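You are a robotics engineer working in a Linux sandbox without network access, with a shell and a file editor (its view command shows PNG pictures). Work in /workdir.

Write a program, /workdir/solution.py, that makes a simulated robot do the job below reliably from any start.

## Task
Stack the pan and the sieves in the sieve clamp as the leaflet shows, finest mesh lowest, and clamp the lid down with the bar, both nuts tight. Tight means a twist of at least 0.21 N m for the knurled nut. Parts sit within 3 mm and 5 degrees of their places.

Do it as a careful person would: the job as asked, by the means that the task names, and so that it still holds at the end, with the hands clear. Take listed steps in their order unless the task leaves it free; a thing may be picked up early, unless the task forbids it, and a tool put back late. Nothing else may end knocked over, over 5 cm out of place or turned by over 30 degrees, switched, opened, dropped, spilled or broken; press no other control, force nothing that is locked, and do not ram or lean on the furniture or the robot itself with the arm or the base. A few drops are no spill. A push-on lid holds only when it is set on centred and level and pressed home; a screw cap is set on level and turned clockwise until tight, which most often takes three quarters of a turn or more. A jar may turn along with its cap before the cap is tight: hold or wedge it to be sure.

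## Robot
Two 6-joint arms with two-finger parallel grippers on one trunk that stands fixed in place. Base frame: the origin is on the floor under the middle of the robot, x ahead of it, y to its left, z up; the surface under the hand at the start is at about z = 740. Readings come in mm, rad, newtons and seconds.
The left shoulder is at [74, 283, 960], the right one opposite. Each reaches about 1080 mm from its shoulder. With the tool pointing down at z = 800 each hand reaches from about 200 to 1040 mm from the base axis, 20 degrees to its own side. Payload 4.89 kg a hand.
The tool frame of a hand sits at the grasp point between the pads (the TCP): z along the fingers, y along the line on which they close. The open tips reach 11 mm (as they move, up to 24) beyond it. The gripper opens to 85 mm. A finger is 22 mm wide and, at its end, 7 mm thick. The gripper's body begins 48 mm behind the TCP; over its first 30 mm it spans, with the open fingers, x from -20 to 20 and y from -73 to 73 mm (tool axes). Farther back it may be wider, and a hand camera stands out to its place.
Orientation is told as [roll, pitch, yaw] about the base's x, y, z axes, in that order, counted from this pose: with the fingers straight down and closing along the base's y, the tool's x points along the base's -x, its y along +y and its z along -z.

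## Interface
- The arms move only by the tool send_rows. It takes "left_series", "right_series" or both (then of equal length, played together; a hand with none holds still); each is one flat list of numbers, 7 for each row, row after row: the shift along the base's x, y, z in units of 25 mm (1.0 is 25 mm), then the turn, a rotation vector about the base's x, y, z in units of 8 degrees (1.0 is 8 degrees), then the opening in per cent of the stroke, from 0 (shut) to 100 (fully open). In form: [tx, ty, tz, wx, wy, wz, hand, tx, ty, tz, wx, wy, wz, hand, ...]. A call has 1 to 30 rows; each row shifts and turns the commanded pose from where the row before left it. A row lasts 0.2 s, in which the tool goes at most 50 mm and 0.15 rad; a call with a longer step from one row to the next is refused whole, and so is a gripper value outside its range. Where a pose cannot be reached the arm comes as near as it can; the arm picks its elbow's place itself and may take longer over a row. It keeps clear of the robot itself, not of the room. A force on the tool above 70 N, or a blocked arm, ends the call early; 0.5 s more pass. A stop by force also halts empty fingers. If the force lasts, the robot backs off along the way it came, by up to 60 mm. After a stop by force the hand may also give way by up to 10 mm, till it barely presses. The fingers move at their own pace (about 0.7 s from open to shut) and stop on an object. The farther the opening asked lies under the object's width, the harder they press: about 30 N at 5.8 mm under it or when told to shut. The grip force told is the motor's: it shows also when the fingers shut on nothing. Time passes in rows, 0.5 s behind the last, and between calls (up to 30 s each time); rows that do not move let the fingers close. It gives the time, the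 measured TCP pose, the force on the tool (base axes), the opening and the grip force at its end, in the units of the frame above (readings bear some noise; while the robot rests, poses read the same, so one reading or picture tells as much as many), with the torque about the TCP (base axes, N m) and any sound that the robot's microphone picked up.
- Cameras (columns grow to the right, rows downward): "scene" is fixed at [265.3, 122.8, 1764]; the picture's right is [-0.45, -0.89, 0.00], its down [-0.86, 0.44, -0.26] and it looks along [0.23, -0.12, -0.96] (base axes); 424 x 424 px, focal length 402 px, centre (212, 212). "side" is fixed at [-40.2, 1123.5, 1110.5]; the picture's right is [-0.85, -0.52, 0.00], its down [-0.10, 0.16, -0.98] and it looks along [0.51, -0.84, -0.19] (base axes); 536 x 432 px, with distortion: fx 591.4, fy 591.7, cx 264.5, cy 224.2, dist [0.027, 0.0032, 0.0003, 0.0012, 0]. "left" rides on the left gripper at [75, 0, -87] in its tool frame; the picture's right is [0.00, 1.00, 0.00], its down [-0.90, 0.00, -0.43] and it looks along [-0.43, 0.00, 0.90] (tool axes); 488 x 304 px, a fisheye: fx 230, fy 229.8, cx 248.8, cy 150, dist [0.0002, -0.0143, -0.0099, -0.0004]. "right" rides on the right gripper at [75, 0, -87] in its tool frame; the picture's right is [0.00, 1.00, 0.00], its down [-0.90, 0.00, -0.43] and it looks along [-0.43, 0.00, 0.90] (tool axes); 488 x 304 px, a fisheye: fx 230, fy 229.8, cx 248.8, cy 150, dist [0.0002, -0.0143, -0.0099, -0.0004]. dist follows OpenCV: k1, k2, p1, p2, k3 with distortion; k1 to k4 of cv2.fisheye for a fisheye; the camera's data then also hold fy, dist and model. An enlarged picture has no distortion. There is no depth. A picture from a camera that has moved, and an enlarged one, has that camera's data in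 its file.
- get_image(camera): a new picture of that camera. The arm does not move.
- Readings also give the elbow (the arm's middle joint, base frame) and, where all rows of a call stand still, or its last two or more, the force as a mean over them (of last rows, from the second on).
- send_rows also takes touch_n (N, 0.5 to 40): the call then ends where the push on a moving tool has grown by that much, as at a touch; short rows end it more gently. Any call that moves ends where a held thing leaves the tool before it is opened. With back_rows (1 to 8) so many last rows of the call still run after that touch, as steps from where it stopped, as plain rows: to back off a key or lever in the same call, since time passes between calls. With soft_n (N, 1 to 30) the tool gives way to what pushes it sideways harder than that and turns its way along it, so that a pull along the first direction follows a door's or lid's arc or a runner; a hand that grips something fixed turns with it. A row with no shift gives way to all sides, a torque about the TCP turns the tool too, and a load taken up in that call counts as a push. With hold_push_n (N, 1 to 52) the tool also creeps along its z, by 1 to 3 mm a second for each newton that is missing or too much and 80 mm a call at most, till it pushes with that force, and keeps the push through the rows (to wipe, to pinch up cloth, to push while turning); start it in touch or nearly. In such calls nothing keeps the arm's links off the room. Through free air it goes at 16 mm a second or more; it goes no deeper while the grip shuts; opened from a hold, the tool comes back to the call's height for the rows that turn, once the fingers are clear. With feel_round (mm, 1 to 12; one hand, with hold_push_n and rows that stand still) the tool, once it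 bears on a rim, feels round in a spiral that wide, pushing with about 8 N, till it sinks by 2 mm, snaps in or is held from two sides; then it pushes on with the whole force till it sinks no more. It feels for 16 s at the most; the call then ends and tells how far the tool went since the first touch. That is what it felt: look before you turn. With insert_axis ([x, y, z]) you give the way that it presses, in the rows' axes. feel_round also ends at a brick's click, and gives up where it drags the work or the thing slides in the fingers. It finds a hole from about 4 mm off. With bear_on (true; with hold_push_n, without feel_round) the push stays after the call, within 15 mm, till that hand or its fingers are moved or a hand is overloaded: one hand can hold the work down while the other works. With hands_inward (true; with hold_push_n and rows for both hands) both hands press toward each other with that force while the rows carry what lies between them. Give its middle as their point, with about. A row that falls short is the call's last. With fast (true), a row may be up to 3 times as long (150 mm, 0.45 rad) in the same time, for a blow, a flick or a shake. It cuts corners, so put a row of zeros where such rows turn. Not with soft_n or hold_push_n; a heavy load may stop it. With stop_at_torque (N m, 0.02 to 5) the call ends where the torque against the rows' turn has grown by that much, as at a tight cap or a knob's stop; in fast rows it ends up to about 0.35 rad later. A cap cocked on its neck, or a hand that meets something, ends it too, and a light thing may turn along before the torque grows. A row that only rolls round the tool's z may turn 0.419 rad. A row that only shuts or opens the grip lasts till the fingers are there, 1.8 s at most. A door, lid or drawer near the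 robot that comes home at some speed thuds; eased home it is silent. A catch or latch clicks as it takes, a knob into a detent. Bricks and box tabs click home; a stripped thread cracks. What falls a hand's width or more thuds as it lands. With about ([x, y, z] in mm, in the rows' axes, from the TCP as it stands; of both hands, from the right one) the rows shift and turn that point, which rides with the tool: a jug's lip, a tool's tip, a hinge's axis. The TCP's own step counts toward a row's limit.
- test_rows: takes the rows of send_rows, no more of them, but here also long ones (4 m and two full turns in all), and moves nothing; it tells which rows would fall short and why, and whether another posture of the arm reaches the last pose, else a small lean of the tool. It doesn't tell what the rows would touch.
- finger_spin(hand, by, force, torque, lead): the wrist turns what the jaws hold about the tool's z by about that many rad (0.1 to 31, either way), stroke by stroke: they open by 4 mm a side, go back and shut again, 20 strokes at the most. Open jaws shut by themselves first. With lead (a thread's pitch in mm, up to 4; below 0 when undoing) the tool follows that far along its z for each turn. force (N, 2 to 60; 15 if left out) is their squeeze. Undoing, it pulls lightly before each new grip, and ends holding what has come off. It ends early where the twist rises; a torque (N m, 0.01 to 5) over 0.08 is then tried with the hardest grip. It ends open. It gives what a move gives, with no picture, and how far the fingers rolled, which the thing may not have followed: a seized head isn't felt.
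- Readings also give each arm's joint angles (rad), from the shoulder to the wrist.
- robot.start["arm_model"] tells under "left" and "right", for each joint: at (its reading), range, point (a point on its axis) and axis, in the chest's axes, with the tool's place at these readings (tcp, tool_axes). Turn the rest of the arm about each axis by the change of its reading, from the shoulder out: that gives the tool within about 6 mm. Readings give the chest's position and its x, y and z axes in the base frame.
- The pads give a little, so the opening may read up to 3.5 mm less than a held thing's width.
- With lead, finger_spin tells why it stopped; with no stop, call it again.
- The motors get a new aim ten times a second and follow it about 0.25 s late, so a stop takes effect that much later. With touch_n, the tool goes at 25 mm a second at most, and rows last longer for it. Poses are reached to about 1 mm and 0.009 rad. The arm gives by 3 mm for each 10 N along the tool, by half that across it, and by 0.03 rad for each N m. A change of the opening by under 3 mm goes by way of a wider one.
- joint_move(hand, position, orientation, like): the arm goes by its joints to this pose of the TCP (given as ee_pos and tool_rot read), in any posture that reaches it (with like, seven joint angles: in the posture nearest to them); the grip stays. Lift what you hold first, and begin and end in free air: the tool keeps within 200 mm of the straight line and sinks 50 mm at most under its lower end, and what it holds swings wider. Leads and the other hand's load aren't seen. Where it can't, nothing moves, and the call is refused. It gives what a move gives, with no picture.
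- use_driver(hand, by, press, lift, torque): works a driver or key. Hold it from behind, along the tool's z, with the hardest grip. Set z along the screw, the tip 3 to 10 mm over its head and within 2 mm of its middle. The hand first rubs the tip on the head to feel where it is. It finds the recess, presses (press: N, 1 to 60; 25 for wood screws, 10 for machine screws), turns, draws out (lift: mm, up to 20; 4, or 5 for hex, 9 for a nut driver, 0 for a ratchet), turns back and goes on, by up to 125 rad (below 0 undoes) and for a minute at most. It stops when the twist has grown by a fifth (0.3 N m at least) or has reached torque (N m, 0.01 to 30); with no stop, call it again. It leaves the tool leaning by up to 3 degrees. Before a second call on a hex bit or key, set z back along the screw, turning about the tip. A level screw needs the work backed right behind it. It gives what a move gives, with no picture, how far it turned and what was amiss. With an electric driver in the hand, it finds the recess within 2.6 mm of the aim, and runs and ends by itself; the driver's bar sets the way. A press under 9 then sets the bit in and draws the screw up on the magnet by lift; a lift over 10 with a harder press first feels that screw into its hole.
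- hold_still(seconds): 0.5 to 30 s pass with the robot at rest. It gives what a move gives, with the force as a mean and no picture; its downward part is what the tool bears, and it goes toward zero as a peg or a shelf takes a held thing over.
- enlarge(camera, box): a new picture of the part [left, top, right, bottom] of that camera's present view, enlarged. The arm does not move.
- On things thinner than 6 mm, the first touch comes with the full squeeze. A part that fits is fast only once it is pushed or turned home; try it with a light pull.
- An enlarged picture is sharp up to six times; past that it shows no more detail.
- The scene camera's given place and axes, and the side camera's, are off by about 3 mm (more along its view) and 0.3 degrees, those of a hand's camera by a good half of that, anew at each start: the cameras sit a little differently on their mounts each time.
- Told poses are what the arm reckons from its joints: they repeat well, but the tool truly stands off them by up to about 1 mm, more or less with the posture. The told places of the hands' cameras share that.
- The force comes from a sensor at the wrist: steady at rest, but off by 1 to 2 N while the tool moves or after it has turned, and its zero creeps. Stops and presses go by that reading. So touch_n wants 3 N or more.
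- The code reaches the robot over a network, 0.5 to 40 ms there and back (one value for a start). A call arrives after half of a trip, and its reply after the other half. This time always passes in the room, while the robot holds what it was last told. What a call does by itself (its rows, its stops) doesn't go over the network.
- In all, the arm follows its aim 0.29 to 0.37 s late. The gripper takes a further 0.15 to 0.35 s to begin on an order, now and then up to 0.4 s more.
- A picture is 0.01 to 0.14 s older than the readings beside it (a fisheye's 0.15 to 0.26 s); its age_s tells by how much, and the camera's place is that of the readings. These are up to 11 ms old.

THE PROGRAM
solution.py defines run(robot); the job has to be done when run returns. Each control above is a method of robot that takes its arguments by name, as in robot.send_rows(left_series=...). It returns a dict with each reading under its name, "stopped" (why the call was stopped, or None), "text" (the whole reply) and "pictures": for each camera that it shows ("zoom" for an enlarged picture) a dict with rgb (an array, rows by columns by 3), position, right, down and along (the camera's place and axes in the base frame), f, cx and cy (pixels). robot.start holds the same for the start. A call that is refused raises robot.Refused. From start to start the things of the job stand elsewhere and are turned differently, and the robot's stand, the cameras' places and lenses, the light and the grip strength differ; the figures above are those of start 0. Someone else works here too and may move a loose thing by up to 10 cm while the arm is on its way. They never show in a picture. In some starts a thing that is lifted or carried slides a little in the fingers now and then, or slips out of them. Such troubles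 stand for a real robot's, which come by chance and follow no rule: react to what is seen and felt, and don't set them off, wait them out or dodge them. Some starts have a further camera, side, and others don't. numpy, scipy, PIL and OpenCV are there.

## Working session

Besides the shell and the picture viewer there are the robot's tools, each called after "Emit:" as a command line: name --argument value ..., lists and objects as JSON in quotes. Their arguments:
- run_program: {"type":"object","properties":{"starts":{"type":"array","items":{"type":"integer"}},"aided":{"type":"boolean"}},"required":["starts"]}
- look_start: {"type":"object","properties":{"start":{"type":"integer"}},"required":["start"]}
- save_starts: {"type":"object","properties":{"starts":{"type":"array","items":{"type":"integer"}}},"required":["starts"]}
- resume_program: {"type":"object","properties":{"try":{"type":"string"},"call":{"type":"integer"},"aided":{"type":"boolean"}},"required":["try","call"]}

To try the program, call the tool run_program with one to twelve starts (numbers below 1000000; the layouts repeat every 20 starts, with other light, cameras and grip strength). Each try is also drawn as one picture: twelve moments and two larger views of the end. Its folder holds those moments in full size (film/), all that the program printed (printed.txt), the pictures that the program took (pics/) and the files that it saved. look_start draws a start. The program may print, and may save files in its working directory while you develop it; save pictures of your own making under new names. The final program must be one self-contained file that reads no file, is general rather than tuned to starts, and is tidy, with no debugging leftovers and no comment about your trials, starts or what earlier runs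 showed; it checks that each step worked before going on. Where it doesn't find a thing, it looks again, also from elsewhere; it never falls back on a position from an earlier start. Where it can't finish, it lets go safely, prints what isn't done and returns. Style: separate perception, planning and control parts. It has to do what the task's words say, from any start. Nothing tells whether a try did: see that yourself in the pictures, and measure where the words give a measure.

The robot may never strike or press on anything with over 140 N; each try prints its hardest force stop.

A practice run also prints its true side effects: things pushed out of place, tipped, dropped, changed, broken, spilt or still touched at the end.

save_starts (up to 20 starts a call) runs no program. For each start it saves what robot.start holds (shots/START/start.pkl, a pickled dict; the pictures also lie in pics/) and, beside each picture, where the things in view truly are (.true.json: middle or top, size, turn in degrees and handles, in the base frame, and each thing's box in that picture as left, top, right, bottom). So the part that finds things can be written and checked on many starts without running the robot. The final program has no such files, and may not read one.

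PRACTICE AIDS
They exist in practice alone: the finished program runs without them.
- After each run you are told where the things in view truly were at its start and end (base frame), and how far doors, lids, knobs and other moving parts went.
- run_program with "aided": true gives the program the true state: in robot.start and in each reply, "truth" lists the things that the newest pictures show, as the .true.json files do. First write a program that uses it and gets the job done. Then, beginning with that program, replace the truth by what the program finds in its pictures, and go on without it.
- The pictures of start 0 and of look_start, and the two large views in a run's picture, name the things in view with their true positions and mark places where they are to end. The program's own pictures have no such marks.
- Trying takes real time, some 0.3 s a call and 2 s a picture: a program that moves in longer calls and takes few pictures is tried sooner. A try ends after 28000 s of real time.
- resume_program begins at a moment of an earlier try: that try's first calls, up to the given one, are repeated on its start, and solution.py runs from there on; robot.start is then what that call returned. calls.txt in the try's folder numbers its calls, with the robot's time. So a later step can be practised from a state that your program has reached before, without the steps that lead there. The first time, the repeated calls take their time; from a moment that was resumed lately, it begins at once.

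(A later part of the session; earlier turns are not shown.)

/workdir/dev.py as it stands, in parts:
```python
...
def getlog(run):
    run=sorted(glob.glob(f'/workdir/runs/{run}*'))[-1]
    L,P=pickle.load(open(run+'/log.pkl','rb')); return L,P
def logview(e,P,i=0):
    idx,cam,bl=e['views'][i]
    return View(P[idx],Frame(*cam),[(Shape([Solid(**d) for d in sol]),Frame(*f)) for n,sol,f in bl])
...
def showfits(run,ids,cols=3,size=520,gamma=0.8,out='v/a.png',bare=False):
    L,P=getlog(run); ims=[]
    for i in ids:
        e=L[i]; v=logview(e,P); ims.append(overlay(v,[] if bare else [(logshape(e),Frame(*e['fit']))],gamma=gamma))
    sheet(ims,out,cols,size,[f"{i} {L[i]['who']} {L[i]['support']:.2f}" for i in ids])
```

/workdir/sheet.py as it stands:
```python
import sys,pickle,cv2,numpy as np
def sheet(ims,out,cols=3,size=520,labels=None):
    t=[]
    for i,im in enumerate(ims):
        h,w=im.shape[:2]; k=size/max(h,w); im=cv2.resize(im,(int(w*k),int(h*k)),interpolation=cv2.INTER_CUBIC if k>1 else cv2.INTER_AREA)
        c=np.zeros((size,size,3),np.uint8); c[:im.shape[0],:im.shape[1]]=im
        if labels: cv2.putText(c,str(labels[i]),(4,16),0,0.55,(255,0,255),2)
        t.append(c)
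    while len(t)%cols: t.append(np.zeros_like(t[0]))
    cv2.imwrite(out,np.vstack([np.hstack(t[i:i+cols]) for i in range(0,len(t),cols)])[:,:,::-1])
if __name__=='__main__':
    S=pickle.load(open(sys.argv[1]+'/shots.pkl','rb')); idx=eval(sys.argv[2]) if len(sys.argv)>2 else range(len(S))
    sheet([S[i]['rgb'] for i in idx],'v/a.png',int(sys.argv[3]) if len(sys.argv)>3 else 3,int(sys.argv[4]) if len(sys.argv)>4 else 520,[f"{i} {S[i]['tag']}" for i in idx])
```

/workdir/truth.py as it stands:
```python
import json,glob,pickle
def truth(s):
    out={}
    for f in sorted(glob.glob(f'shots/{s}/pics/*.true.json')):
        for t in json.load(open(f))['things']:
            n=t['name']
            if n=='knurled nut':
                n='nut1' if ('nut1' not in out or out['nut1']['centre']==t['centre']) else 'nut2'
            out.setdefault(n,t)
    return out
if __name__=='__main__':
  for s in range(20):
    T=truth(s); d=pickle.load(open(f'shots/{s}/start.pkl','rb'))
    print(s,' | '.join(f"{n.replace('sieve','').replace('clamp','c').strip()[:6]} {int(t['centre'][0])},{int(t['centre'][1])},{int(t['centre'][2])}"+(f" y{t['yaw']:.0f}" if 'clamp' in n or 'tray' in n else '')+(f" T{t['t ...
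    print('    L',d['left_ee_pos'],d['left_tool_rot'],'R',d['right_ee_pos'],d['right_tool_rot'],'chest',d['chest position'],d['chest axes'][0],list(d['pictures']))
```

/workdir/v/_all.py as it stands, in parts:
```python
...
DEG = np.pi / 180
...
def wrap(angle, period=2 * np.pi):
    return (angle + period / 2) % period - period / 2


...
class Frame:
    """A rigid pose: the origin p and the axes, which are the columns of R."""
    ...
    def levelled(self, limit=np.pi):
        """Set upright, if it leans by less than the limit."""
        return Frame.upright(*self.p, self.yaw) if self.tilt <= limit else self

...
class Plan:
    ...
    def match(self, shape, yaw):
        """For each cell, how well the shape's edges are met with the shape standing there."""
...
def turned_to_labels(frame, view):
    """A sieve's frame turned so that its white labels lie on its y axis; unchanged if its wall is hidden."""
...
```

```bash
cd /workdir && awk '/DROP first nut/,/END/' runs/022_start148/printed.txt | cut -c1-190 | grep -v '^    open' | head -120
```

```text
DROP first nut 0.98 [646.5  -7.2 997.3]
first nut: the first nut left the fingers
back_off real 626
    go 1 r [ 646.5   -7.4 1032.6] yaw 40 tilt 0.1 F[1.2, -0.4, -0.5] w 0.0 t 527.0   err [-0.2 -0.1 -0.2]
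install first nut real 628
survey real 628
    go 3 r [ 249.7 -285.9  899.7] yaw 90 tilt 0.1 F[-0.1, 0.2, -0.1] w 0.0 t 531.9   err [-0.3  0.1 -0.3]
  fit#87 find_leaflet<survey LEAFLET p[862.6 -72.4 742.5] d[ -6.4 -20.4   0.5] tilt 60.0 yaw 1.7 sup 0.94/338 0.5s
  known {'clamp': [599.0, -46.0], 'first n': [814.0, -418.0], 'first t': [669.0, 220.0], 'second ': [674.0, -331.0]} missing ['second nut']
pick first nut real 650
    go 3 r [ 745.3 -406.8  858.6] yaw -10 tilt 0.6 F[2.9, -3.6, 0.7] w 0.0 t 547.0   err [ 0.2 -0.7 -0.4]
  fit#88 inspect NUT p[ 818.2 -418.4  758.7] d[ 4.2 -0.  -0.3] tilt 0.5 yaw -0.1 sup 0.99/127 3.3s
    go 3 r [ 818.1 -418.2  814.1] yaw -0 tilt 0.4 F[2.7, -2.6, 0.3] w 40.3 t 556.6   err [-0.1  0.2  0.2]
  fit#89 refit<hover NUT p[ 818.1 -418.2  759.6] d[-0.1  0.2  0.9] tilt 0.3 yaw -0.1 sup 0.16/125 0.4s
first nut: the first nut is not where it was looked for
back_off real 667
    go 1 r [ 817.9 -418.   838.6] yaw -0 tilt 0.4 F[2.5, -2.9, -0.1] w 40.3 t 558.9   err [-0.2  0.2 -0.5]
install first nut real 668
survey real 668
    go 3 r [ 249.4 -286.1  900.6] yaw 90 tilt 0.3 F[0.3, 0.6, -0.4] w 40.3 t 564.3   err [-0.6 -0.1  0.6]
  fit#90 find_leaflet<survey LEAFLET p[862.6 -72.4 742.5] d[ -6.4 -20.4   0.5] tilt 60.0 yaw 1.7 sup 0.93/338 0.6s
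  known {'clamp': [599.0, -46.0], 'first n': [793.0, -348.0], 'first t': [669.0, 220.0], 'second ': [673.0, -333.0]} missing ['second nut']
pick first nut real 685
    go 3 r [ 832.7 -292.2  859.9] yaw -125 tilt 0.2 F[4.5, -6.0, 1.0] w 40.3 t 583.2   err [-0.7 -1.7  0.9]
  fit#91 inspect NUT p[ 795.3 -347.7  760. ] d[ 2.2 -0.   1. ] tilt 0.5 yaw -0.0 sup 1.00/126 2.8s
    go 3 r [ 793.2 -346.2  816.7] yaw 160 tilt 0.1 F[-0.7, 1.2, -0.1] w 40.0 t 601.0   err [-2.1  1.5  1.5]
  fit#92 refit<hover NUT p[ 795.5 -347.   760.4] d[0.2 0.7 0.5] tilt 1.1 yaw -0.0 sup 1.00/125 0.5s
    go 1 r [ 795.9 -346.9  806. ] yaw 160 tilt 0.1 F[-0.8, 1.1, 0.4] w 40.0 t 602.9   err [0.4 0.1 0.4]
    feel r [ 796.  -347.1  771.1] yaw 160 tilt 0.1 F[-0.4, 0.4, -0.6] w 40.0 t 605.5  
    go 1 r [ 795.3 -347.   815.1] yaw 160 tilt 0.1 F[-0.6, 0.3, -1.1] w 29.1 t 608.9   err [-0.7  0.1 -1. ]
  fit#93 measure_hold<g NUT p[  0.8  -0.1 -11.1] d[ 0.8 -0.1 -0.9] tilt 1.2 yaw -160.0 sup 1.00/84 0.2s
  hold [  0.8  -0.1 -11.1] tilt 0.0 yaw -160.0
insert right real 714
    go 3 r [ 645.5   -7.  1008.6] yaw 19 tilt 0.4 F[3.2, -3.1, -0.7] w 28.8 t 615.5   err [-0.3  0.3 -0.5]
  fit#94 refit<check_clamp CLAMP+ p[600.  -47.1 758. ] d[ 1.3 -0.7  0. ] tilt 0.0 yaw 39.1 sup 0.78/76 0.5s
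  fit#95 sight<check_clamp ROD_TIP_IN_BAR p[551.1 -86.5 946. ] d[-0.8 -0.3  0. ] tilt 0.0 yaw 39.1 sup 0.90/62 0.2s
    go 1 r [ 647.    -8.6 1007.7] yaw 19 tilt 0.4 F[2.9, -2.8, -0.7] w 28.8 t 617.6   err [ 0.5 -0.1  0.3]
  fit#96 measure_hold<g NUT p[  1.1  -0.1 -10.8] d[ 0.3 -0.   0.2] tilt 0.7 yaw -160.0 sup 1.00/84 0.6s
  hold [  1.1  -0.1 -10.8] tilt 0.0 yaw -160.0
  fit#97 sight<sight_seat ROD_TIP_IN_BAR p[641.1 -15.4 946. ] d[-6.2 -7.1  0. ] tilt 0.0 yaw 39.1 sup 0.70/123 0.5s
first nut: the seat of the first nut cannot be made out
back_off real 725
    go 1 r [ 646.9   -8.7 1032.3] yaw 19 tilt 0.4 F[3.4, -3.1, -1.5] w 28.8 t 620.1   err [-0.1 -0.1 -0.4]
install first nut real 727
survey real 727
    go 3 r [ 249.5 -285.8  900.3] yaw 90 tilt 0.1 F[0.9, -1.4, -1.0] w 28.8 t 625.0   err [-0.5  0.2  0.3]
  fit#98 find_leaflet<survey LEAFLET p[862.5 -72.4 742.5] d[ -6.5 -20.4   0.5] tilt 60.0 yaw 1.7 sup 0.93/338 0.5s
  known {'clamp': [599.0, -47.0], 'first t': [669.0, 220.0], 'second ': [669.0, -333.0]} missing ['second nut']
insert right real 745
    go 3 r [ 646.5   -8.2 1009.6] yaw 19 tilt 0.4 F[2.8, -3.3, -1.2] w 28.8 t 638.3   err [0.3 0.4 0.8]
  fit#99 refit<check_clamp CLAMP+ p[599.7 -47.2 758. ] d[0.5 0.2 0. ] tilt 0.0 yaw 39.0 sup 0.75/85 0.4s
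  fit#100 sight<check_clamp ROD_TIP_IN_BAR p[550.8 -86.7 946. ] d[-0.7 -0.5  0. ] tilt 0.0 yaw 39.0 sup 0.81/57 0.1s
    go 1 r [ 646.5   -9.1 1007.2] yaw 19 tilt 0.3 F[2.5, -2.8, -0.5] w 28.8 t 640.4   err [ 0.4 -0.1  0.1]
  fit#101 measure_hold<g NUT p[  1.   -0.1 -10.6] d[-0.1  0.   0.2] tilt 0.6 yaw -160.0 sup 1.00/84 0.5s
  hold [  1.   -0.1 -10.6] tilt 0.0 yaw -160.0
  fit#102 sight<sight_seat ROD_TIP_IN_BAR p[640.8 -15.5 946. ] d[-6.4 -6.8  0. ] tilt 0.0 yaw 39.0 sup 0.73/122 0.2s
first nut: the seat of the first nut cannot be made out
back_off real 760
    go 1 r [ 646.1   -9.2 1031.5] yaw 19 tilt 0.2 F[2.2, -3.1, -1.3] w 28.8 t 642.9   err [-0.4 -0.1 -0.7]
install first nut real 762
survey real 762
    go 3 r [ 250.5 -286.   899.4] yaw 90 tilt 0.2 F[0.5, -0.6, -0.5] w 28.8 t 647.8   err [ 0.5  0.  -0.6]
  fit#103 find_leaflet<survey LEAFLET p[862.5 -72.4 742.5] d[ -6.5 -20.4   0.5] tilt 60.0 yaw 1.7 sup 0.93/338 0.6s
  known {'clamp': [599.0, -48.0], 'first t': [669.0, 220.0], 'second ': [669.0, -333.0]} missing ['second nut']
insert right real 780
    go 3 r [ 646.4   -8.9 1008.6] yaw 19 tilt 0.3 F[2.8, -3.1, -0.9] w 28.8 t 661.2   err [ 0.1  0.1 -0. ]
  fit#104 refit<check_clamp CLAMP+ p[599.8 -47.  758. ] d[0.8 0.7 0. ] tilt 0.0 yaw 39.0 sup 0.76/82 0.5s
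  fit#105 sight<check_clamp ROD_TIP_IN_BAR p[551.1 -86.4 946. ] d[-0.5 -0.4  0. ] tilt 0.0 yaw 39.0 sup 0.88/67 0.4s
    go 1 r [ 646.1   -9.1 1007.4] yaw 19 tilt 0.3 F[3.0, -3.8, -1.1] w 28.8 t 663.4   err [-0.4 -0.4  0.5]
  fit#106 measure_hold<g NUT p[  0.9  -0.1 -10.6] d[-0.1 -0.   0. ] tilt 0.6 yaw -160.0 sup 1.00/84 0.2s
  hold [  0.9  -0.1 -10.6] tilt 0.0 yaw -160.0
  fit#107 sight<sight_seat ROD_TIP_IN_BAR p[640.8 -15.6 946. ] d[-6.7 -7.2  0. ] tilt 0.0 yaw 39.0 sup 0.78/122 0.2s
first nut: the seat of the first nut cannot be made out
back_off real 795
    go 1 r [ 645.8   -9.1 1031.6] yaw 19 tilt 0.3 F[3.3, -3.0, -1.4] w 28.8 t 665.8   err [-0.3  0.  -0.8]
install first nut real 796
survey real 796
    go 3 r [ 249.8 -285.9  899.9] yaw 90 tilt 0.3 F[1.0, -1.3, -1.2] w 28.8 t 670.7   err [-0.2  0.1 -0.1]
  fit#108 find_leaflet<survey LEAFLET p[862.5 -72.4 742.5] d[ -6.5 -20.4   0.5] tilt 60.0 yaw 1.7 sup 0.94/338 0.5s
  known {'clamp': [599.0, -47.0], 'first t': [669.0, 220.0], 'second ': [669.0, -333.0]} missing ['second nut']
insert right real 814
first nut: the first nut left the fingers
back_off real 822
    go 1 r [ 440.4 -153.2 1021. ] yaw 28 tilt 0.5 F[1.8, -3.5, -0.1] w 0.0 t 683.9   err [-1.7 -1.  -0.4]
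install first nut real 823
survey real 823
    go 3 r [ 250.  -286.   900.8] yaw 90 tilt 0.2 F[1.3, -1.2, -0.5] w 0.0 t 688.0   err [0.  0.  0.8]
  fit#109 find_leaflet<survey LEAFLET p[862.5 -72.4 742.5] d[ -6.5 -20.4   0.5] tilt 60.0 yaw 1.7 sup 0.93/338 0.6s
  known {'clamp': [599.0, -47.0], 'first n': [329.0, -258.0], 'first t': [669.0, 220.0], 'second ': [669.0, -333.0]} missing ['second nut']
pick first nut real 838
    go 3 r [ 370.1 -315.7  858.7] yaw 126 tilt 0.2 F[0.1, 0.1, -0.1] w 0.0 t 701.7   err [ 0.2 -0.8 -0.3]
  fit#110 inspect NUT p[ 331.8 -258.7  738.7] d[  3.2  -0.3 -20.3] tilt 179.3 yaw 56.7 sup 0.99/167 3.0s
    go 3 r [ 381.  -286.7  810.9] yaw -30 tilt 44.9 F[4.8, -7.1, 0.8] w 40.0 t 716.0   err [ 0.3 -0.3  1.3]
  fit#111 refit<hover NUT p[ 332.1 -259.7  739.5] d[ 0.2 -1.   0.8] tilt 179.7 yaw -147.0 sup 0.99/165 0.3s
    go 1 r [ 363.1 -278.1  790.3] yaw -30 tilt 45.5 F[5.7, -6.3, 0.5] w 40.0 t 718.0   err [-0.2 -0.1  0.4]
    feel r [ 342.  -265.4  764.8] yaw -30 tilt 45.5 F[-0.5, -0.4, -0.2] w 40.0 t 720.6  
    go 1 r [ 341.  -265.4  809.1] yaw -30 tilt 45.5 F[-1.1, 0.0, -0.9] w 29.4 t 724.0   err [-1.1  0.  -0.7]
  fit#112 measure_hold<g NUT p[  9.8  -0.  -25.5] d[-0.8 -0.   0.7] tilt 134.3 yaw 150.0 sup 1.00/142 0.2s
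  hold [  9.8  -0.  -25.5] tilt 134.3 yaw 150.0
set_aside right real 862
    go 3 r [404.4  64.6 811.5] yaw 41 tilt 44.0 F[-4.7, 5.3, -0.7] w 29.4 t 730.1   err [-0.1 -1.   0.1]
    feel r [404.8  65.2 765.9] yaw 41 tilt 44.0 F[-0.6, -0.8, -0.9] w 29.1 t 733.4 stopped in row 14 (right hand): the force on the tool changed by as mu 
    go 1 r [371.9  36.  811.4] yaw 41 tilt 44.0 F[-0.1, -0.3, -0.7] w 40.3 t 737.1   err [-0.4 -0.3  0.3]
pick first nut real 871
    go 3 r [413.7  12.3 924.5] yaw 82 tilt 0.2 F[-0.1, -0.4, -0.2] w 40.3 t 741.5   err [ 0.7 -0.4 -0.5]
  fit#113 inspect NUT p[425.9  79.8 753.7] d[ 2.9 -2.2 -1.3] tilt 89.4 yaw -169.5 sup 0.97/157 2.9s
    go 3 r [ 249.7 -284.4  900.4] yaw 90 tilt 0.4 F[0.2, -0.6, -0.5] w 84.8 t 751.4   err [-0.3  1.6  0.4]
    go 3 l [475.5 107.9 812.6] yaw -135 tilt 46.0 F[-0.4, -5.0, 2.7] w 40.0 t 756.2   err [ 0.2 -0.4  0.6]
  fit#114 refit<hover NUT p[425.8  79.  755.5] d[-0.2 -0.8  1.8] tilt 89.7 yaw -169.7 sup 1.00/125 0.5s
    go 1 l [457.4  97.4 792.8] yaw -135 tilt 46.0 F[0.5, -5.9, 2.4] w 40.0 t 758.1   err [ 0.3  0.7 -0.2]
    feel l [435.   83.4 768.4] yaw -135 tilt 46.0 F[-1.0, 0.3, 0.5] w 40.0 t 760.8  
    go 1 l [434.7  83.7 812.9] yaw -135 tilt 46.0 F[-0.8, 0.2, -0.5] w 28.8 t 764.2   err [-0.4  0.2 -0.5]
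  fit#115 measure_hold<g NUT p[ -2.   -0.  -17.2] d[ 0.2 -0.  -0.3] tilt 44.7 yaw -40.0 sup 1.00/96 0.4s
  hold [ -2.   -0.  -17.2] tilt 44.7 yaw -40.0
set_aside left real 890
    go 3 l [424.7 -51.  813.1] yaw -84 tilt 44.7 F[-2.0, 3.8, -5.6] w 28.8 t 770.3   err [0.3 0.5 0.3]
    feel l [425.1 -51.  767.1] yaw -84 tilt 44.7 F[-0.8, 0.1, 0.9] w 28.8 t 773.7 stopped in row 15 (left hand): the force on the tool changed by as muc 
    go 1 l [429.1 -95.3 811.9] yaw -84 tilt 44.8 F[-0.4, -0.5, -0.5] w 40.3 t 777.4   err [-0.7  0.1 -0.1]
pick first nut real 900
    go 3 l [ 412.7 -107.4  926.7] yaw 82 tilt 0.2 F[3.0, 6.0, 2.6] w 40.3 t 786.9   err [-0.5 -0.1 -0.3]
```

```bash
cd /workdir && awk '/DROP purple/,/install blue/' runs/022_start157/printed.txt | cut -c1-230 | grep -v '^    open\|^    go\|leaflet' | head -70; echo; awk '/DROP first nut/,/insert/' runs/022_start157/printed.txt | cut -c1-170 | grep -v '^    open\|leaflet' | head -50
```

```text
DROP purple sieve 0.4 [720.7 138.7 945.7]
SOUND ['heard: thud']
purple sieve: the purple sieve left the fingers
back_off real 108
install purple sieve real 109
survey real 109
  known {'clamp': [665.0, -81.0], 'purple ': [704.0, 122.0], 'blue si': [478.0, 23.0], 'green s': [756.0, -408.0], 'yellow ': [725.0, 72.0], 'orange ': [740.0, 309.0], 'red sie': [520.0, 176.0], 'lid': [527.0, 281.0], 'bar': [504.
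pick purple sieve real 125
  fit#15 inspect SIEVE p[705.9 106.6 766.6] d[  1.5 -15.5  -3.4] tilt 91.6 yaw 5.6 sup 0.52/230 1.1s
purple sieve: the purple sieve is not where it was looked for
back_off real 135
install purple sieve real 136
survey real 136
  known {'clamp': [665.0, -81.0], 'blue si': [478.0, 23.0], 'green s': [756.0, -408.0], 'yellow ': [725.0, 72.0], 'orange ': [740.0, 309.0], 'red sie': [520.0, 176.0], 'lid': [527.0, 281.0], 'bar': [504.0, -356.0], 'first n': [366
search_likely purple sieve real 152
  fit#17 inspect SIEVE p[664.5 -75.4 792.4] d[ -0.5   5.7 -15.6] tilt 3.0 yaw 12.8 sup 0.80/196 0.8s
  fit#18 inspect SIEVE p[709.7 127.3 766.3] d[ 9.7  2.3 -1.7] tilt 17.6 yaw 0.7 sup 0.57/218 1.2s
  fit#19 inspect SIEVE p[665.4  31.5 783. ] d[ -0.6 -25.5  15. ] tilt 95.3 yaw -20.9 sup 0.30/176 1.1s
search_table purple sieve real 178
  known {'clamp': [665.0, -81.0], 'blue si': [478.0, 23.0], 'green s': [756.0, -408.0], 'yellow ': [725.0, 72.0], 'orange ': [740.0, 309.0], 'red sie': [520.0, 176.0], 'lid': [527.0, 281.0], 'bar': [504.0, -356.0], 'first n': [366
  known {'clamp': [665.0, -81.0], 'blue si': [478.0, 23.0], 'green s': [756.0, -408.0], 'yellow ': [725.0, 72.0], 'orange ': [740.0, 309.0], 'red sie': [520.0, 176.0], 'lid': [527.0, 281.0], 'bar': [504.0, -356.0], 'first n': [366
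  known {'clamp': [665.0, -81.0], 'blue si': [478.0, 23.0], 'green s': [756.0, -408.0], 'yellow ': [725.0, 72.0], 'orange ': [740.0, 309.0], 'red sie': [520.0, 176.0], 'lid': [527.0, 281.0], 'bar': [504.0, -356.0], 'first n': [366
  known {'clamp': [665.0, -81.0], 'blue si': [478.0, 23.0], 'green s': [756.0, -408.0], 'yellow ': [725.0, 72.0], 'orange ': [740.0, 309.0], 'red sie': [520.0, 176.0], 'lid': [527.0, 281.0], 'bar': [504.0, -356.0], 'first n': [366
  known {'clamp': [665.0, -81.0], 'blue si': [478.0, 23.0], 'green s': [756.0, -408.0], 'yellow ': [725.0, 72.0], 'orange ': [740.0, 309.0], 'red sie': [520.0, 176.0], 'lid': [527.0, 281.0], 'bar': [504.0, -356.0], 'first n': [366
  known {'clamp': [665.0, -81.0], 'blue si': [478.0, 23.0], 'green s': [756.0, -408.0], 'yellow ': [725.0, 72.0], 'orange ': [740.0, 309.0], 'red sie': [520.0, 176.0], 'lid': [527.0, 281.0], 'bar': [504.0, -356.0], 'first n': [366
  known {'clamp': [665.0, -81.0], 'blue si': [478.0, 23.0], 'green s': [756.0, -408.0], 'yellow ': [725.0, 72.0], 'orange ': [740.0, 309.0], 'red sie': [520.0, 176.0], 'lid': [527.0, 281.0], 'bar': [504.0, -356.0], 'first n': [366
pick purple sieve real 222
  fit#20 inspect SIEVE p[707.6 126.7 770.6] d[-1.9  6.6  0.6] tilt 20.4 yaw 0.8 sup 0.58/217 1.1s
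purple sieve: the purple sieve is not where it was looked for
back_off real 226
install purple sieve real 228
survey real 228
  known {'clamp': [665.0, -81.0], 'blue si': [478.0, 23.0], 'green s': [756.0, -408.0], 'orange ': [740.0, 309.0], 'red sie': [520.0, 176.0], 'lid': [527.0, 281.0], 'bar': [504.0, -356.0], 'first n': [789.0, -243.0], 'second ': [6
search_likely purple sieve real 249
  fit#22 inspect SIEVE p[667.4 -83.1 791.7] d[  2.4  -2.  -16.3] tilt 1.5 yaw 13.0 sup 0.83/194 1.4s
  fit#23 inspect SIEVE p[706.4 109.1 778.3] d[  6.4 -15.9  10.3] tilt 83.7 yaw 24.6 sup 0.36/220 1.2s
  fit#24 inspect SIEVE p[655.1  47.1 769.3] d[-10.9  -9.9   1.3] tilt 1.9 yaw -0.2 sup 0.26/208 1.3s
search_table purple sieve real 281
  known {'clamp': [665.0, -81.0], 'blue si': [478.0, 23.0], 'green s': [756.0, -408.0], 'orange ': [740.0, 309.0], 'red sie': [520.0, 176.0], 'lid': [527.0, 281.0], 'bar': [504.0, -356.0], 'first n': [789.0, -243.0], 'second ': [6
  known {'clamp': [665.0, -81.0], 'blue si': [478.0, 23.0], 'green s': [756.0, -408.0], 'orange ': [740.0, 309.0], 'red sie': [520.0, 176.0], 'lid': [527.0, 281.0], 'bar': [504.0, -356.0], 'first n': [789.0, -243.0], 'second ': [6
  known {'clamp': [665.0, -81.0], 'blue si': [478.0, 23.0], 'green s': [756.0, -408.0], 'orange ': [740.0, 309.0], 'red sie': [520.0, 176.0], 'lid': [527.0, 281.0], 'bar': [504.0, -356.0], 'first n': [789.0, -243.0], 'second ': [6
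  known {'clamp': [665.0, -81.0], 'blue si': [478.0, 23.0], 'green s': [756.0, -408.0], 'orange ': [740.0, 309.0], 'red sie': [520.0, 176.0], 'lid': [527.0, 281.0], 'bar': [504.0, -356.0], 'first n': [789.0, -243.0], 'second ': [6
  known {'clamp': [665.0, -81.0], 'blue si': [478.0, 23.0], 'green s': [756.0, -408.0], 'orange ': [740.0, 309.0], 'red sie': [520.0, 176.0], 'lid': [527.0, 281.0], 'bar': [504.0, -356.0], 'first n': [789.0, -243.0], 'second ': [6
  known {'clamp': [665.0, -81.0], 'blue si': [478.0, 23.0], 'green s': [756.0, -408.0], 'orange ': [740.0, 309.0], 'red sie': [520.0, 176.0], 'lid': [527.0, 281.0], 'bar': [504.0, -356.0], 'first n': [789.0, -243.0], 'second ': [6
  known {'clamp': [665.0, -81.0], 'blue si': [478.0, 23.0], 'green s': [756.0, -408.0], 'orange ': [740.0, 309.0], 'red sie': [520.0, 176.0], 'lid': [527.0, 281.0], 'bar': [504.0, -356.0], 'first n': [789.0, -243.0], 'second ': [6
pick purple sieve real 317
  fit#25 inspect SIEVE p[706.6 119.5 770.1] d[-2.9 -0.3  0.1] tilt 11.1 yaw -0.4 sup 0.77/202 1.0s
  fit#26 refit<hover SIEVE p[701.2 118.  774.2] d[-5.4 -1.5  4.1] tilt 11.3 yaw -12.6 sup 0.70/197 0.2s
  fit#27 refit<hover SIEVE p[701.5 117.7 775.5] d[ 0.3 -0.3  1.3] tilt 9.9 yaw -71.5 sup 0.68/198 0.2s
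  fit#28 refit<hover SIEVE p[701.6 117.7 775.5] d[ 0.1 -0.   0. ] tilt 9.7 yaw -62.5 sup 0.65/195 0.2s
purple sieve: the purple sieve is not where it was looked for
back_off real 331
install purple sieve real 332
survey real 332
  known {'clamp': [665.0, -81.0], 'blue si': [478.0, 23.0], 'green s': [756.0, -408.0], 'yellow ': [725.0, 72.0], 'orange ': [740.0, 309.0], 'red sie': [520.0, 176.0], 'lid': [527.0, 281.0], 'bar': [504.0, -356.0], 'first n': [789
search_likely purple sieve real 349
  fit#30 inspect SIEVE p[666.1 -85.3 790.2] d[  1.1  -4.2 -17.8] tilt 3.3 yaw 13.1 sup 0.81/197 2.0s
  fit#31 inspect SIEVE p[705.5 127.7 777.1] d[5.5 2.7 9.1] tilt 78.0 yaw -25.1 sup 0.61/220 1.1s
  fit#32 inspect SIEVE p[674.3  83.1 774.8] d[ 8.3 26.1  6.8] tilt 86.4 yaw 20.1 sup 0.42/172 1.1s
search_table purple sieve real 373
  known {'clamp': [665.0, -81.0], 'blue si': [478.0, 23.0], 'green s': [756.0, -408.0], 'yellow ': [725.0, 72.0], 'orange ': [740.0, 309.0], 'red sie': [520.0, 176.0], 'lid': [527.0, 281.0], 'bar': [504.0, -356.0], 'first n': [789
  known {'clamp': [665.0, -81.0], 'blue si': [478.0, 23.0], 'green s': [756.0, -408.0], 'yellow ': [725.0, 72.0], 'orange ': [740.0, 309.0], 'red sie': [520.0, 176.0], 'lid': [527.0, 281.0], 'bar': [504.0, -356.0], 'first n': [789
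  known {'clamp': [665.0, -81.0], 'blue si': [478.0, 23.0], 'green s': [756.0, -408.0], 'yellow ': [725.0, 72.0], 'orange ': [740.0, 309.0], 'red sie': [520.0, 176.0], 'lid': [527.0, 281.0], 'bar': [504.0, -356.0], 'first n': [789
pick purple sieve real 388
  fit#33 inspect SIEVE p[693.5 116.8 772.4] d[-9.3 -1.9  2.4] tilt 21.2 yaw 0.3 sup 0.66/211 1.0s
  fit#34 refit<hover SIEVE p[698.8 125.2 777.5] d[5.2 8.4 5.1] tilt 28.0 yaw 84.1 sup 0.81/198 0.2s
    feel l [698.1 125.9 778.1] yaw 134 tilt 27.9 F[0.0, -0.4, 0.3] w 85.2 t 432.4  
  fit#35 measure_hold<g SIEVE p[-3.8 -0.1  3.8] d[-3.8 -0.1  5.3] tilt 3.4 yaw -50.0 sup 0.98/173 0.3s
  hold [-3.8 -0.1  3.8] tilt 3.4 yaw -50.0
insert left real 408

DROP first nut 0.51 [ 792.9 -245.9  964.9]
SOUND ['heard: thud']
first nut: the first nut left the fingers
back_off real 849
    go 1 r [ 752.7 -138.3 1020.3] yaw 8 tilt 0.2 F[0.0, 0.6, -0.9] w 0.0 t 881.1   err [0.2 0.1 0. ]
install first nut real 850
survey real 850
    go 3 r [ 250.3 -285.5  899.7] yaw 90 tilt 0.1 F[1.8, -0.8, 1.2] w 0.0 t 886.3   err [ 0.3  0.5 -0.3]
  known {'clamp': [665.0, -81.0], 'first n': [774.0, -239.0], 'second ': [640.0, -324.0], 'first t': [625.0, 227.0]} missing []
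pick first nut real 867
    go 3 r [ 703.7 -243.7  859.1] yaw 4 tilt 0.1 F[-0.3, -0.1, -0.5] w 0.0 t 901.3   err [-0.2  0.2  0.1]
  fit#110 inspect NUT p[ 785.3 -235.5  757.1] d[11.5  3.9 -1.9] tilt 89.9 yaw -3.8 sup 0.97/156 2.2s
    go 3 r [ 776.6 -200.6  819.9] yaw 84 tilt 31.6 F[1.4, -1.2, 0.0] w 40.0 t 912.4   err [-0.  -0.2  0.4]
  fit#111 refit<hover NUT p[ 783.7 -236.6  751.4] d[-1.6 -1.2 -5.7] tilt 94.2 yaw -3.8 sup 1.00/148 0.2s
    go 1 r [ 777.3 -208.   796.9] yaw 84 tilt 34.9 F[1.9, -2.7, 1.9] w 40.0 t 914.4   err [-0.  -0.8  0.3]
    feel r [ 783.4 -227.6  774.5] yaw 84 tilt 35.4 F[0.4, 0.4, -0.6] w 40.0 t 917.1  
first nut: the fingers did not get down round the first nut
back_off real 911
    go 1 r [ 781.  -226.5  792.3] yaw 84 tilt 35.4 F[0.3, -0.1, -1.1] w 40.0 t 919.2   err [-2.4  1.1 -7.2]
install first nut real 917
pick first nut real 917
    go 3 r [ 250.2 -285.2  900.6] yaw 90 tilt 0.3 F[1.0, 1.7, 0.6] w 40.0 t 925.5   err [0.2 0.8 0.6]
    go 3 l [ 676.2 -163.8  990.6] yaw -34 tilt 0.2 F[-1.1, 0.3, 0.3] w 39.6 t 931.9   err [-0.2 -0.5 -0.8]
  fit#112 inspect NUT p[ 784.5 -237.5  753.5] d[ 0.8 -0.9  2.1] tilt 89.7 yaw -3.9 sup 0.99/149 2.7s
drag first nut real 927
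first nut: the first nut can be neither grasped nor slid as it lies
back_off real 927
    go 1 l [ 676.2 -163.9 1016.2] yaw -34 tilt 0.2 F[-0.8, 0.0, 0.1] w 85.2 t 938.2   err [ 0.  -0.1  0.6]
install first nut real 929
pick first nut real 929
    go 3 l [ 677.1 -163.9  993.3] yaw -34 tilt 0.5 F[-0.9, -0.5, 0.3] w 85.2 t 941.2   err [-0.1  0.2 -0.2]
  fit#113 inspect NUT p[ 784.6 -237.5  753.7] d[ 0.  -0.1  0.3] tilt 89.7 yaw -3.8 sup 0.99/149 2.9s
drag first nut real 934
first nut: the first nut can be neither grasped nor slid as it lies
back_off real 934
    go 1 l [ 677.3 -164.1 1018.1] yaw -34 tilt 0.5 F[-0.4, 0.2, -0.1] w 85.2 t 946.3   err [ 0.2 -0.2 -0.2]
install first nut real 936
pick first nut real 936
    go 3 l [ 677.2 -164.1  993.6] yaw -34 tilt 0.2 F[-0.7, 0.3, 0.2] w 85.2 t 949.3   err [-0.1  0.1 -0.1]
  fit#114 inspect NUT p[ 783.5 -236.6  755.8] d[-1.1  1.   2.1] tilt 89.9 yaw -3.9 sup 0.97/149 3.1s
    go 3 l [249.6 500.2 900.6] yaw -90 tilt 0.2 F[-1.0, 0.3, 0.4] w 85.2 t 958.5   err [-0.4  0.2  0.6]
    go 3 r [ 775.2 -201.   818.5] yaw 83 tilt 31.4 F[0.8, 0.0, -1.0] w 40.0 t 964.7   err [0.2 0.5 0.3]
  fit#115 refit<hover NUT p[ 783.8 -236.7  751.4] d[ 0.3 -0.1 -4.4] tilt 93.6 yaw -4.1 sup 1.00/148 0.3s
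    go 1 r [ 777.6 -208.4  796.4] yaw 84 tilt 34.9 F[0.9, -0.3, -0.1] w 40.0 t 966.7   err [ 0.  -0.7 -0.5]
    feel r [ 777.8 -208.9  795.4] yaw 84 tilt 34.7 F[-0.8, -0.7, -0.3] w 40.0 t 967.8 stopped in row 3 (right hand): the force on the tool changed by as muc 
first nut: the fingers did not get down round the first nut
back_off real 960
    go 1 r [ 777.4 -208.9  820. ] yaw 84 tilt 34.8 F[-0.5, -0.6, -0.6] w 40.0 t 969.9   err [-0.4  0.  -0.4]
install first nut real 962
pick first nut real 962
```

```bash
cd /workdir && python3 - <<'E'
exec(open('dev.py').read())
showfits('022_start157',[15,18,25,26,110,111],size=450)
E
```

```text
(no output)
```

View /workdir/v/a.png

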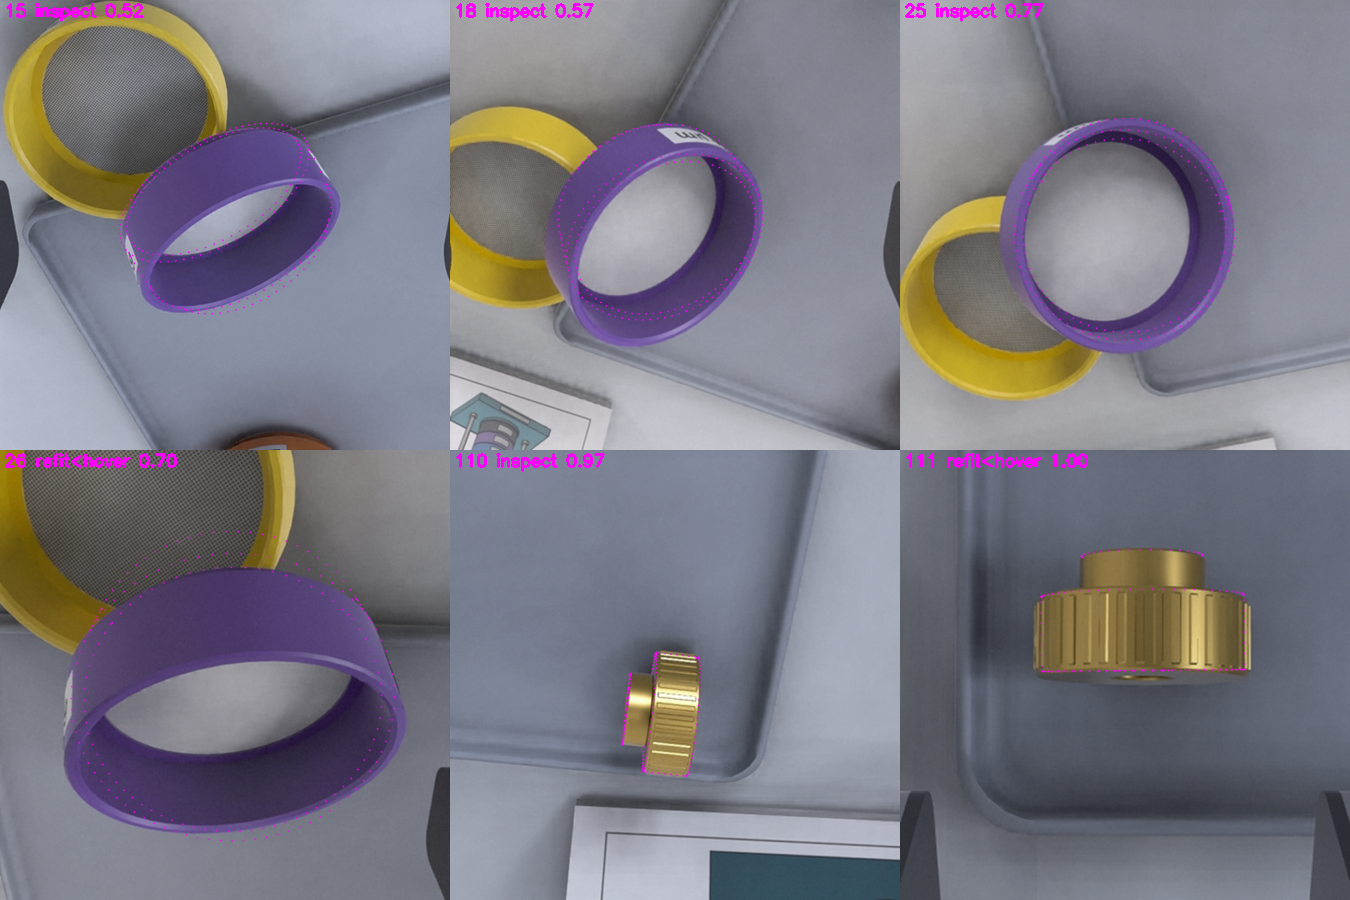

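```bash
cd /workdir && python3 - <<'E'
import glob,re,numpy as np
for d in sorted(glob.glob('runs/01[5-8]*')+glob.glob('runs/02[12]*')):
    out=[]; cur=None; prev=None; inj=False
    for l in open(d+'/printed.txt'):
        m=re.match(r'pick (.*) real',l)
        if m: cur=m[1].split()[0]; prev=None
        m=re.match(r'\s+fit#\d+ measure_hold\S* \S+ p\[.*\] d\[(.*)\] tilt ([\d.]+).* sup ([\d.]+)',l)
        if m:
            v=np.array(m[1].split(),float)
            if np.linalg.norm(v)>3 and float(m[3])>.75: out.append(f"{cur}{'*' if prev is None else ''}:{v[0]:.0f},{v[2]:.0f}")
            prev=1
        if l.startswith('DROP'): inj=True
        if 'left the fingers' in l:
            if not inj: out.append(cur+':OUT')
            inj=False
    print(d[5:],' '.join(out))
E
```

```text
015_start120 
016_start121 pan:-0,-4 bar:OUT bar:OUT
016_start122 
016_start123 orange*:0,-3
016_start124 
017_start121 lid:-0,-11
017_start122 
017_start125 yellow:-1,-4 lid:-1,-6
017_start126 
017_start127 
017_start128 
017_start129 
017_start130 
017_start131 bar:0,-3
017_start132 bar:0,-4
017_start133 
017_start135 
018_start121 blue:-0,-4
018_start134 
018_start136 
018_start137 lid:-0,-4
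018_start138 
018_start139 yellow:0,-5
018_start140 first:OUT
018_start143 
018_start144 
018_start146 bar:0,-4 first:OUT
018_start152 
018_start153 
021_start141 bar:-1,-4
021_start142 blue*:-0,-4 orange*:0,-4
021_start145 orange:-0,-5
021_start147 
021_start150 
021_start151 
022_start148 first:OUT first:OUT
022_start149 
022_start154 
022_start155 
022_start156 
022_start157 purple*:-4,5
```

```bash
cd /workdir && cat > ex/t2.py <<'E'
exec(open('dev.py').read())
for d in sorted(glob.glob('runs/02[12]*')+glob.glob('runs/018*')):
    L,P=getlog(d[5:]); out=[]
    for e in L:
        if 'check_seated' in e['who'] and e['shape']=='SIEVE':
            f=Frame(*e['fit']).levelled(1.5*DEG); out.append(round(wrap(turned_to_labels(f,logview(e,P)).yaw-f.yaw,np.pi)/DEG))
    print(d[5:],out)
E
python3 ex/t2.py
```

```text
018_start121 [0, -1, 0, -1, -1, 0, 0]
018_start134 [0, 0, 0, 1, 0, 0, -1]
018_start136 [0, -1, -1, 1, 0, 0, 1]
018_start137 [0, -1, 0, 0, 0, 0, -1]
018_start138 [-2, 0, 1, 0, 0, 0, -1]
018_start139 [0, 0, 1, 1, -1, 1, 0]
018_start140 [2, 0, 0, 1, 0, -2, 1]
018_start143 [0, 0, 0, 0, 0, 0, 1]
018_start144 [0, 0, 2, 0, 0, 0, 0]
018_start146 [0, 1, 0, 1, -1, 0, 0]
018_start152 [0, 1, 0, 0, -1, -1, 0]
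018_start153 [0, 0, 0, 0, 0, 0, -1]
021_start141 [-2, 0, 0, -1, 0, 0, -1]
021_start142 [0, 0, 0, -1, 0, 0, -1]
021_start145 [-1, 0, 0, 0, 0, 3, 0]
021_start147 [0, 0, 0, 1, 0, 0, 0]
021_start150 [-2, 0, 0, 0, 0, 0, 0]
021_start151 [-1, 0, 0, -2, 0, 0, -1]
022_start148 [0, 0, 0, 0, 0, 1, 0]
022_start149 [-2, 1, 0, 0, -2, -2, -40]
022_start154 [0, 1, 1, 0, 0, 0, 0]
022_start155 [1, 0, 0, 0, 1, 0]
022_start156 [0, 0, 2, 1, 0, 2, 1]
022_start157 [0, 1, 0, 0, -1, 0, 1]
```

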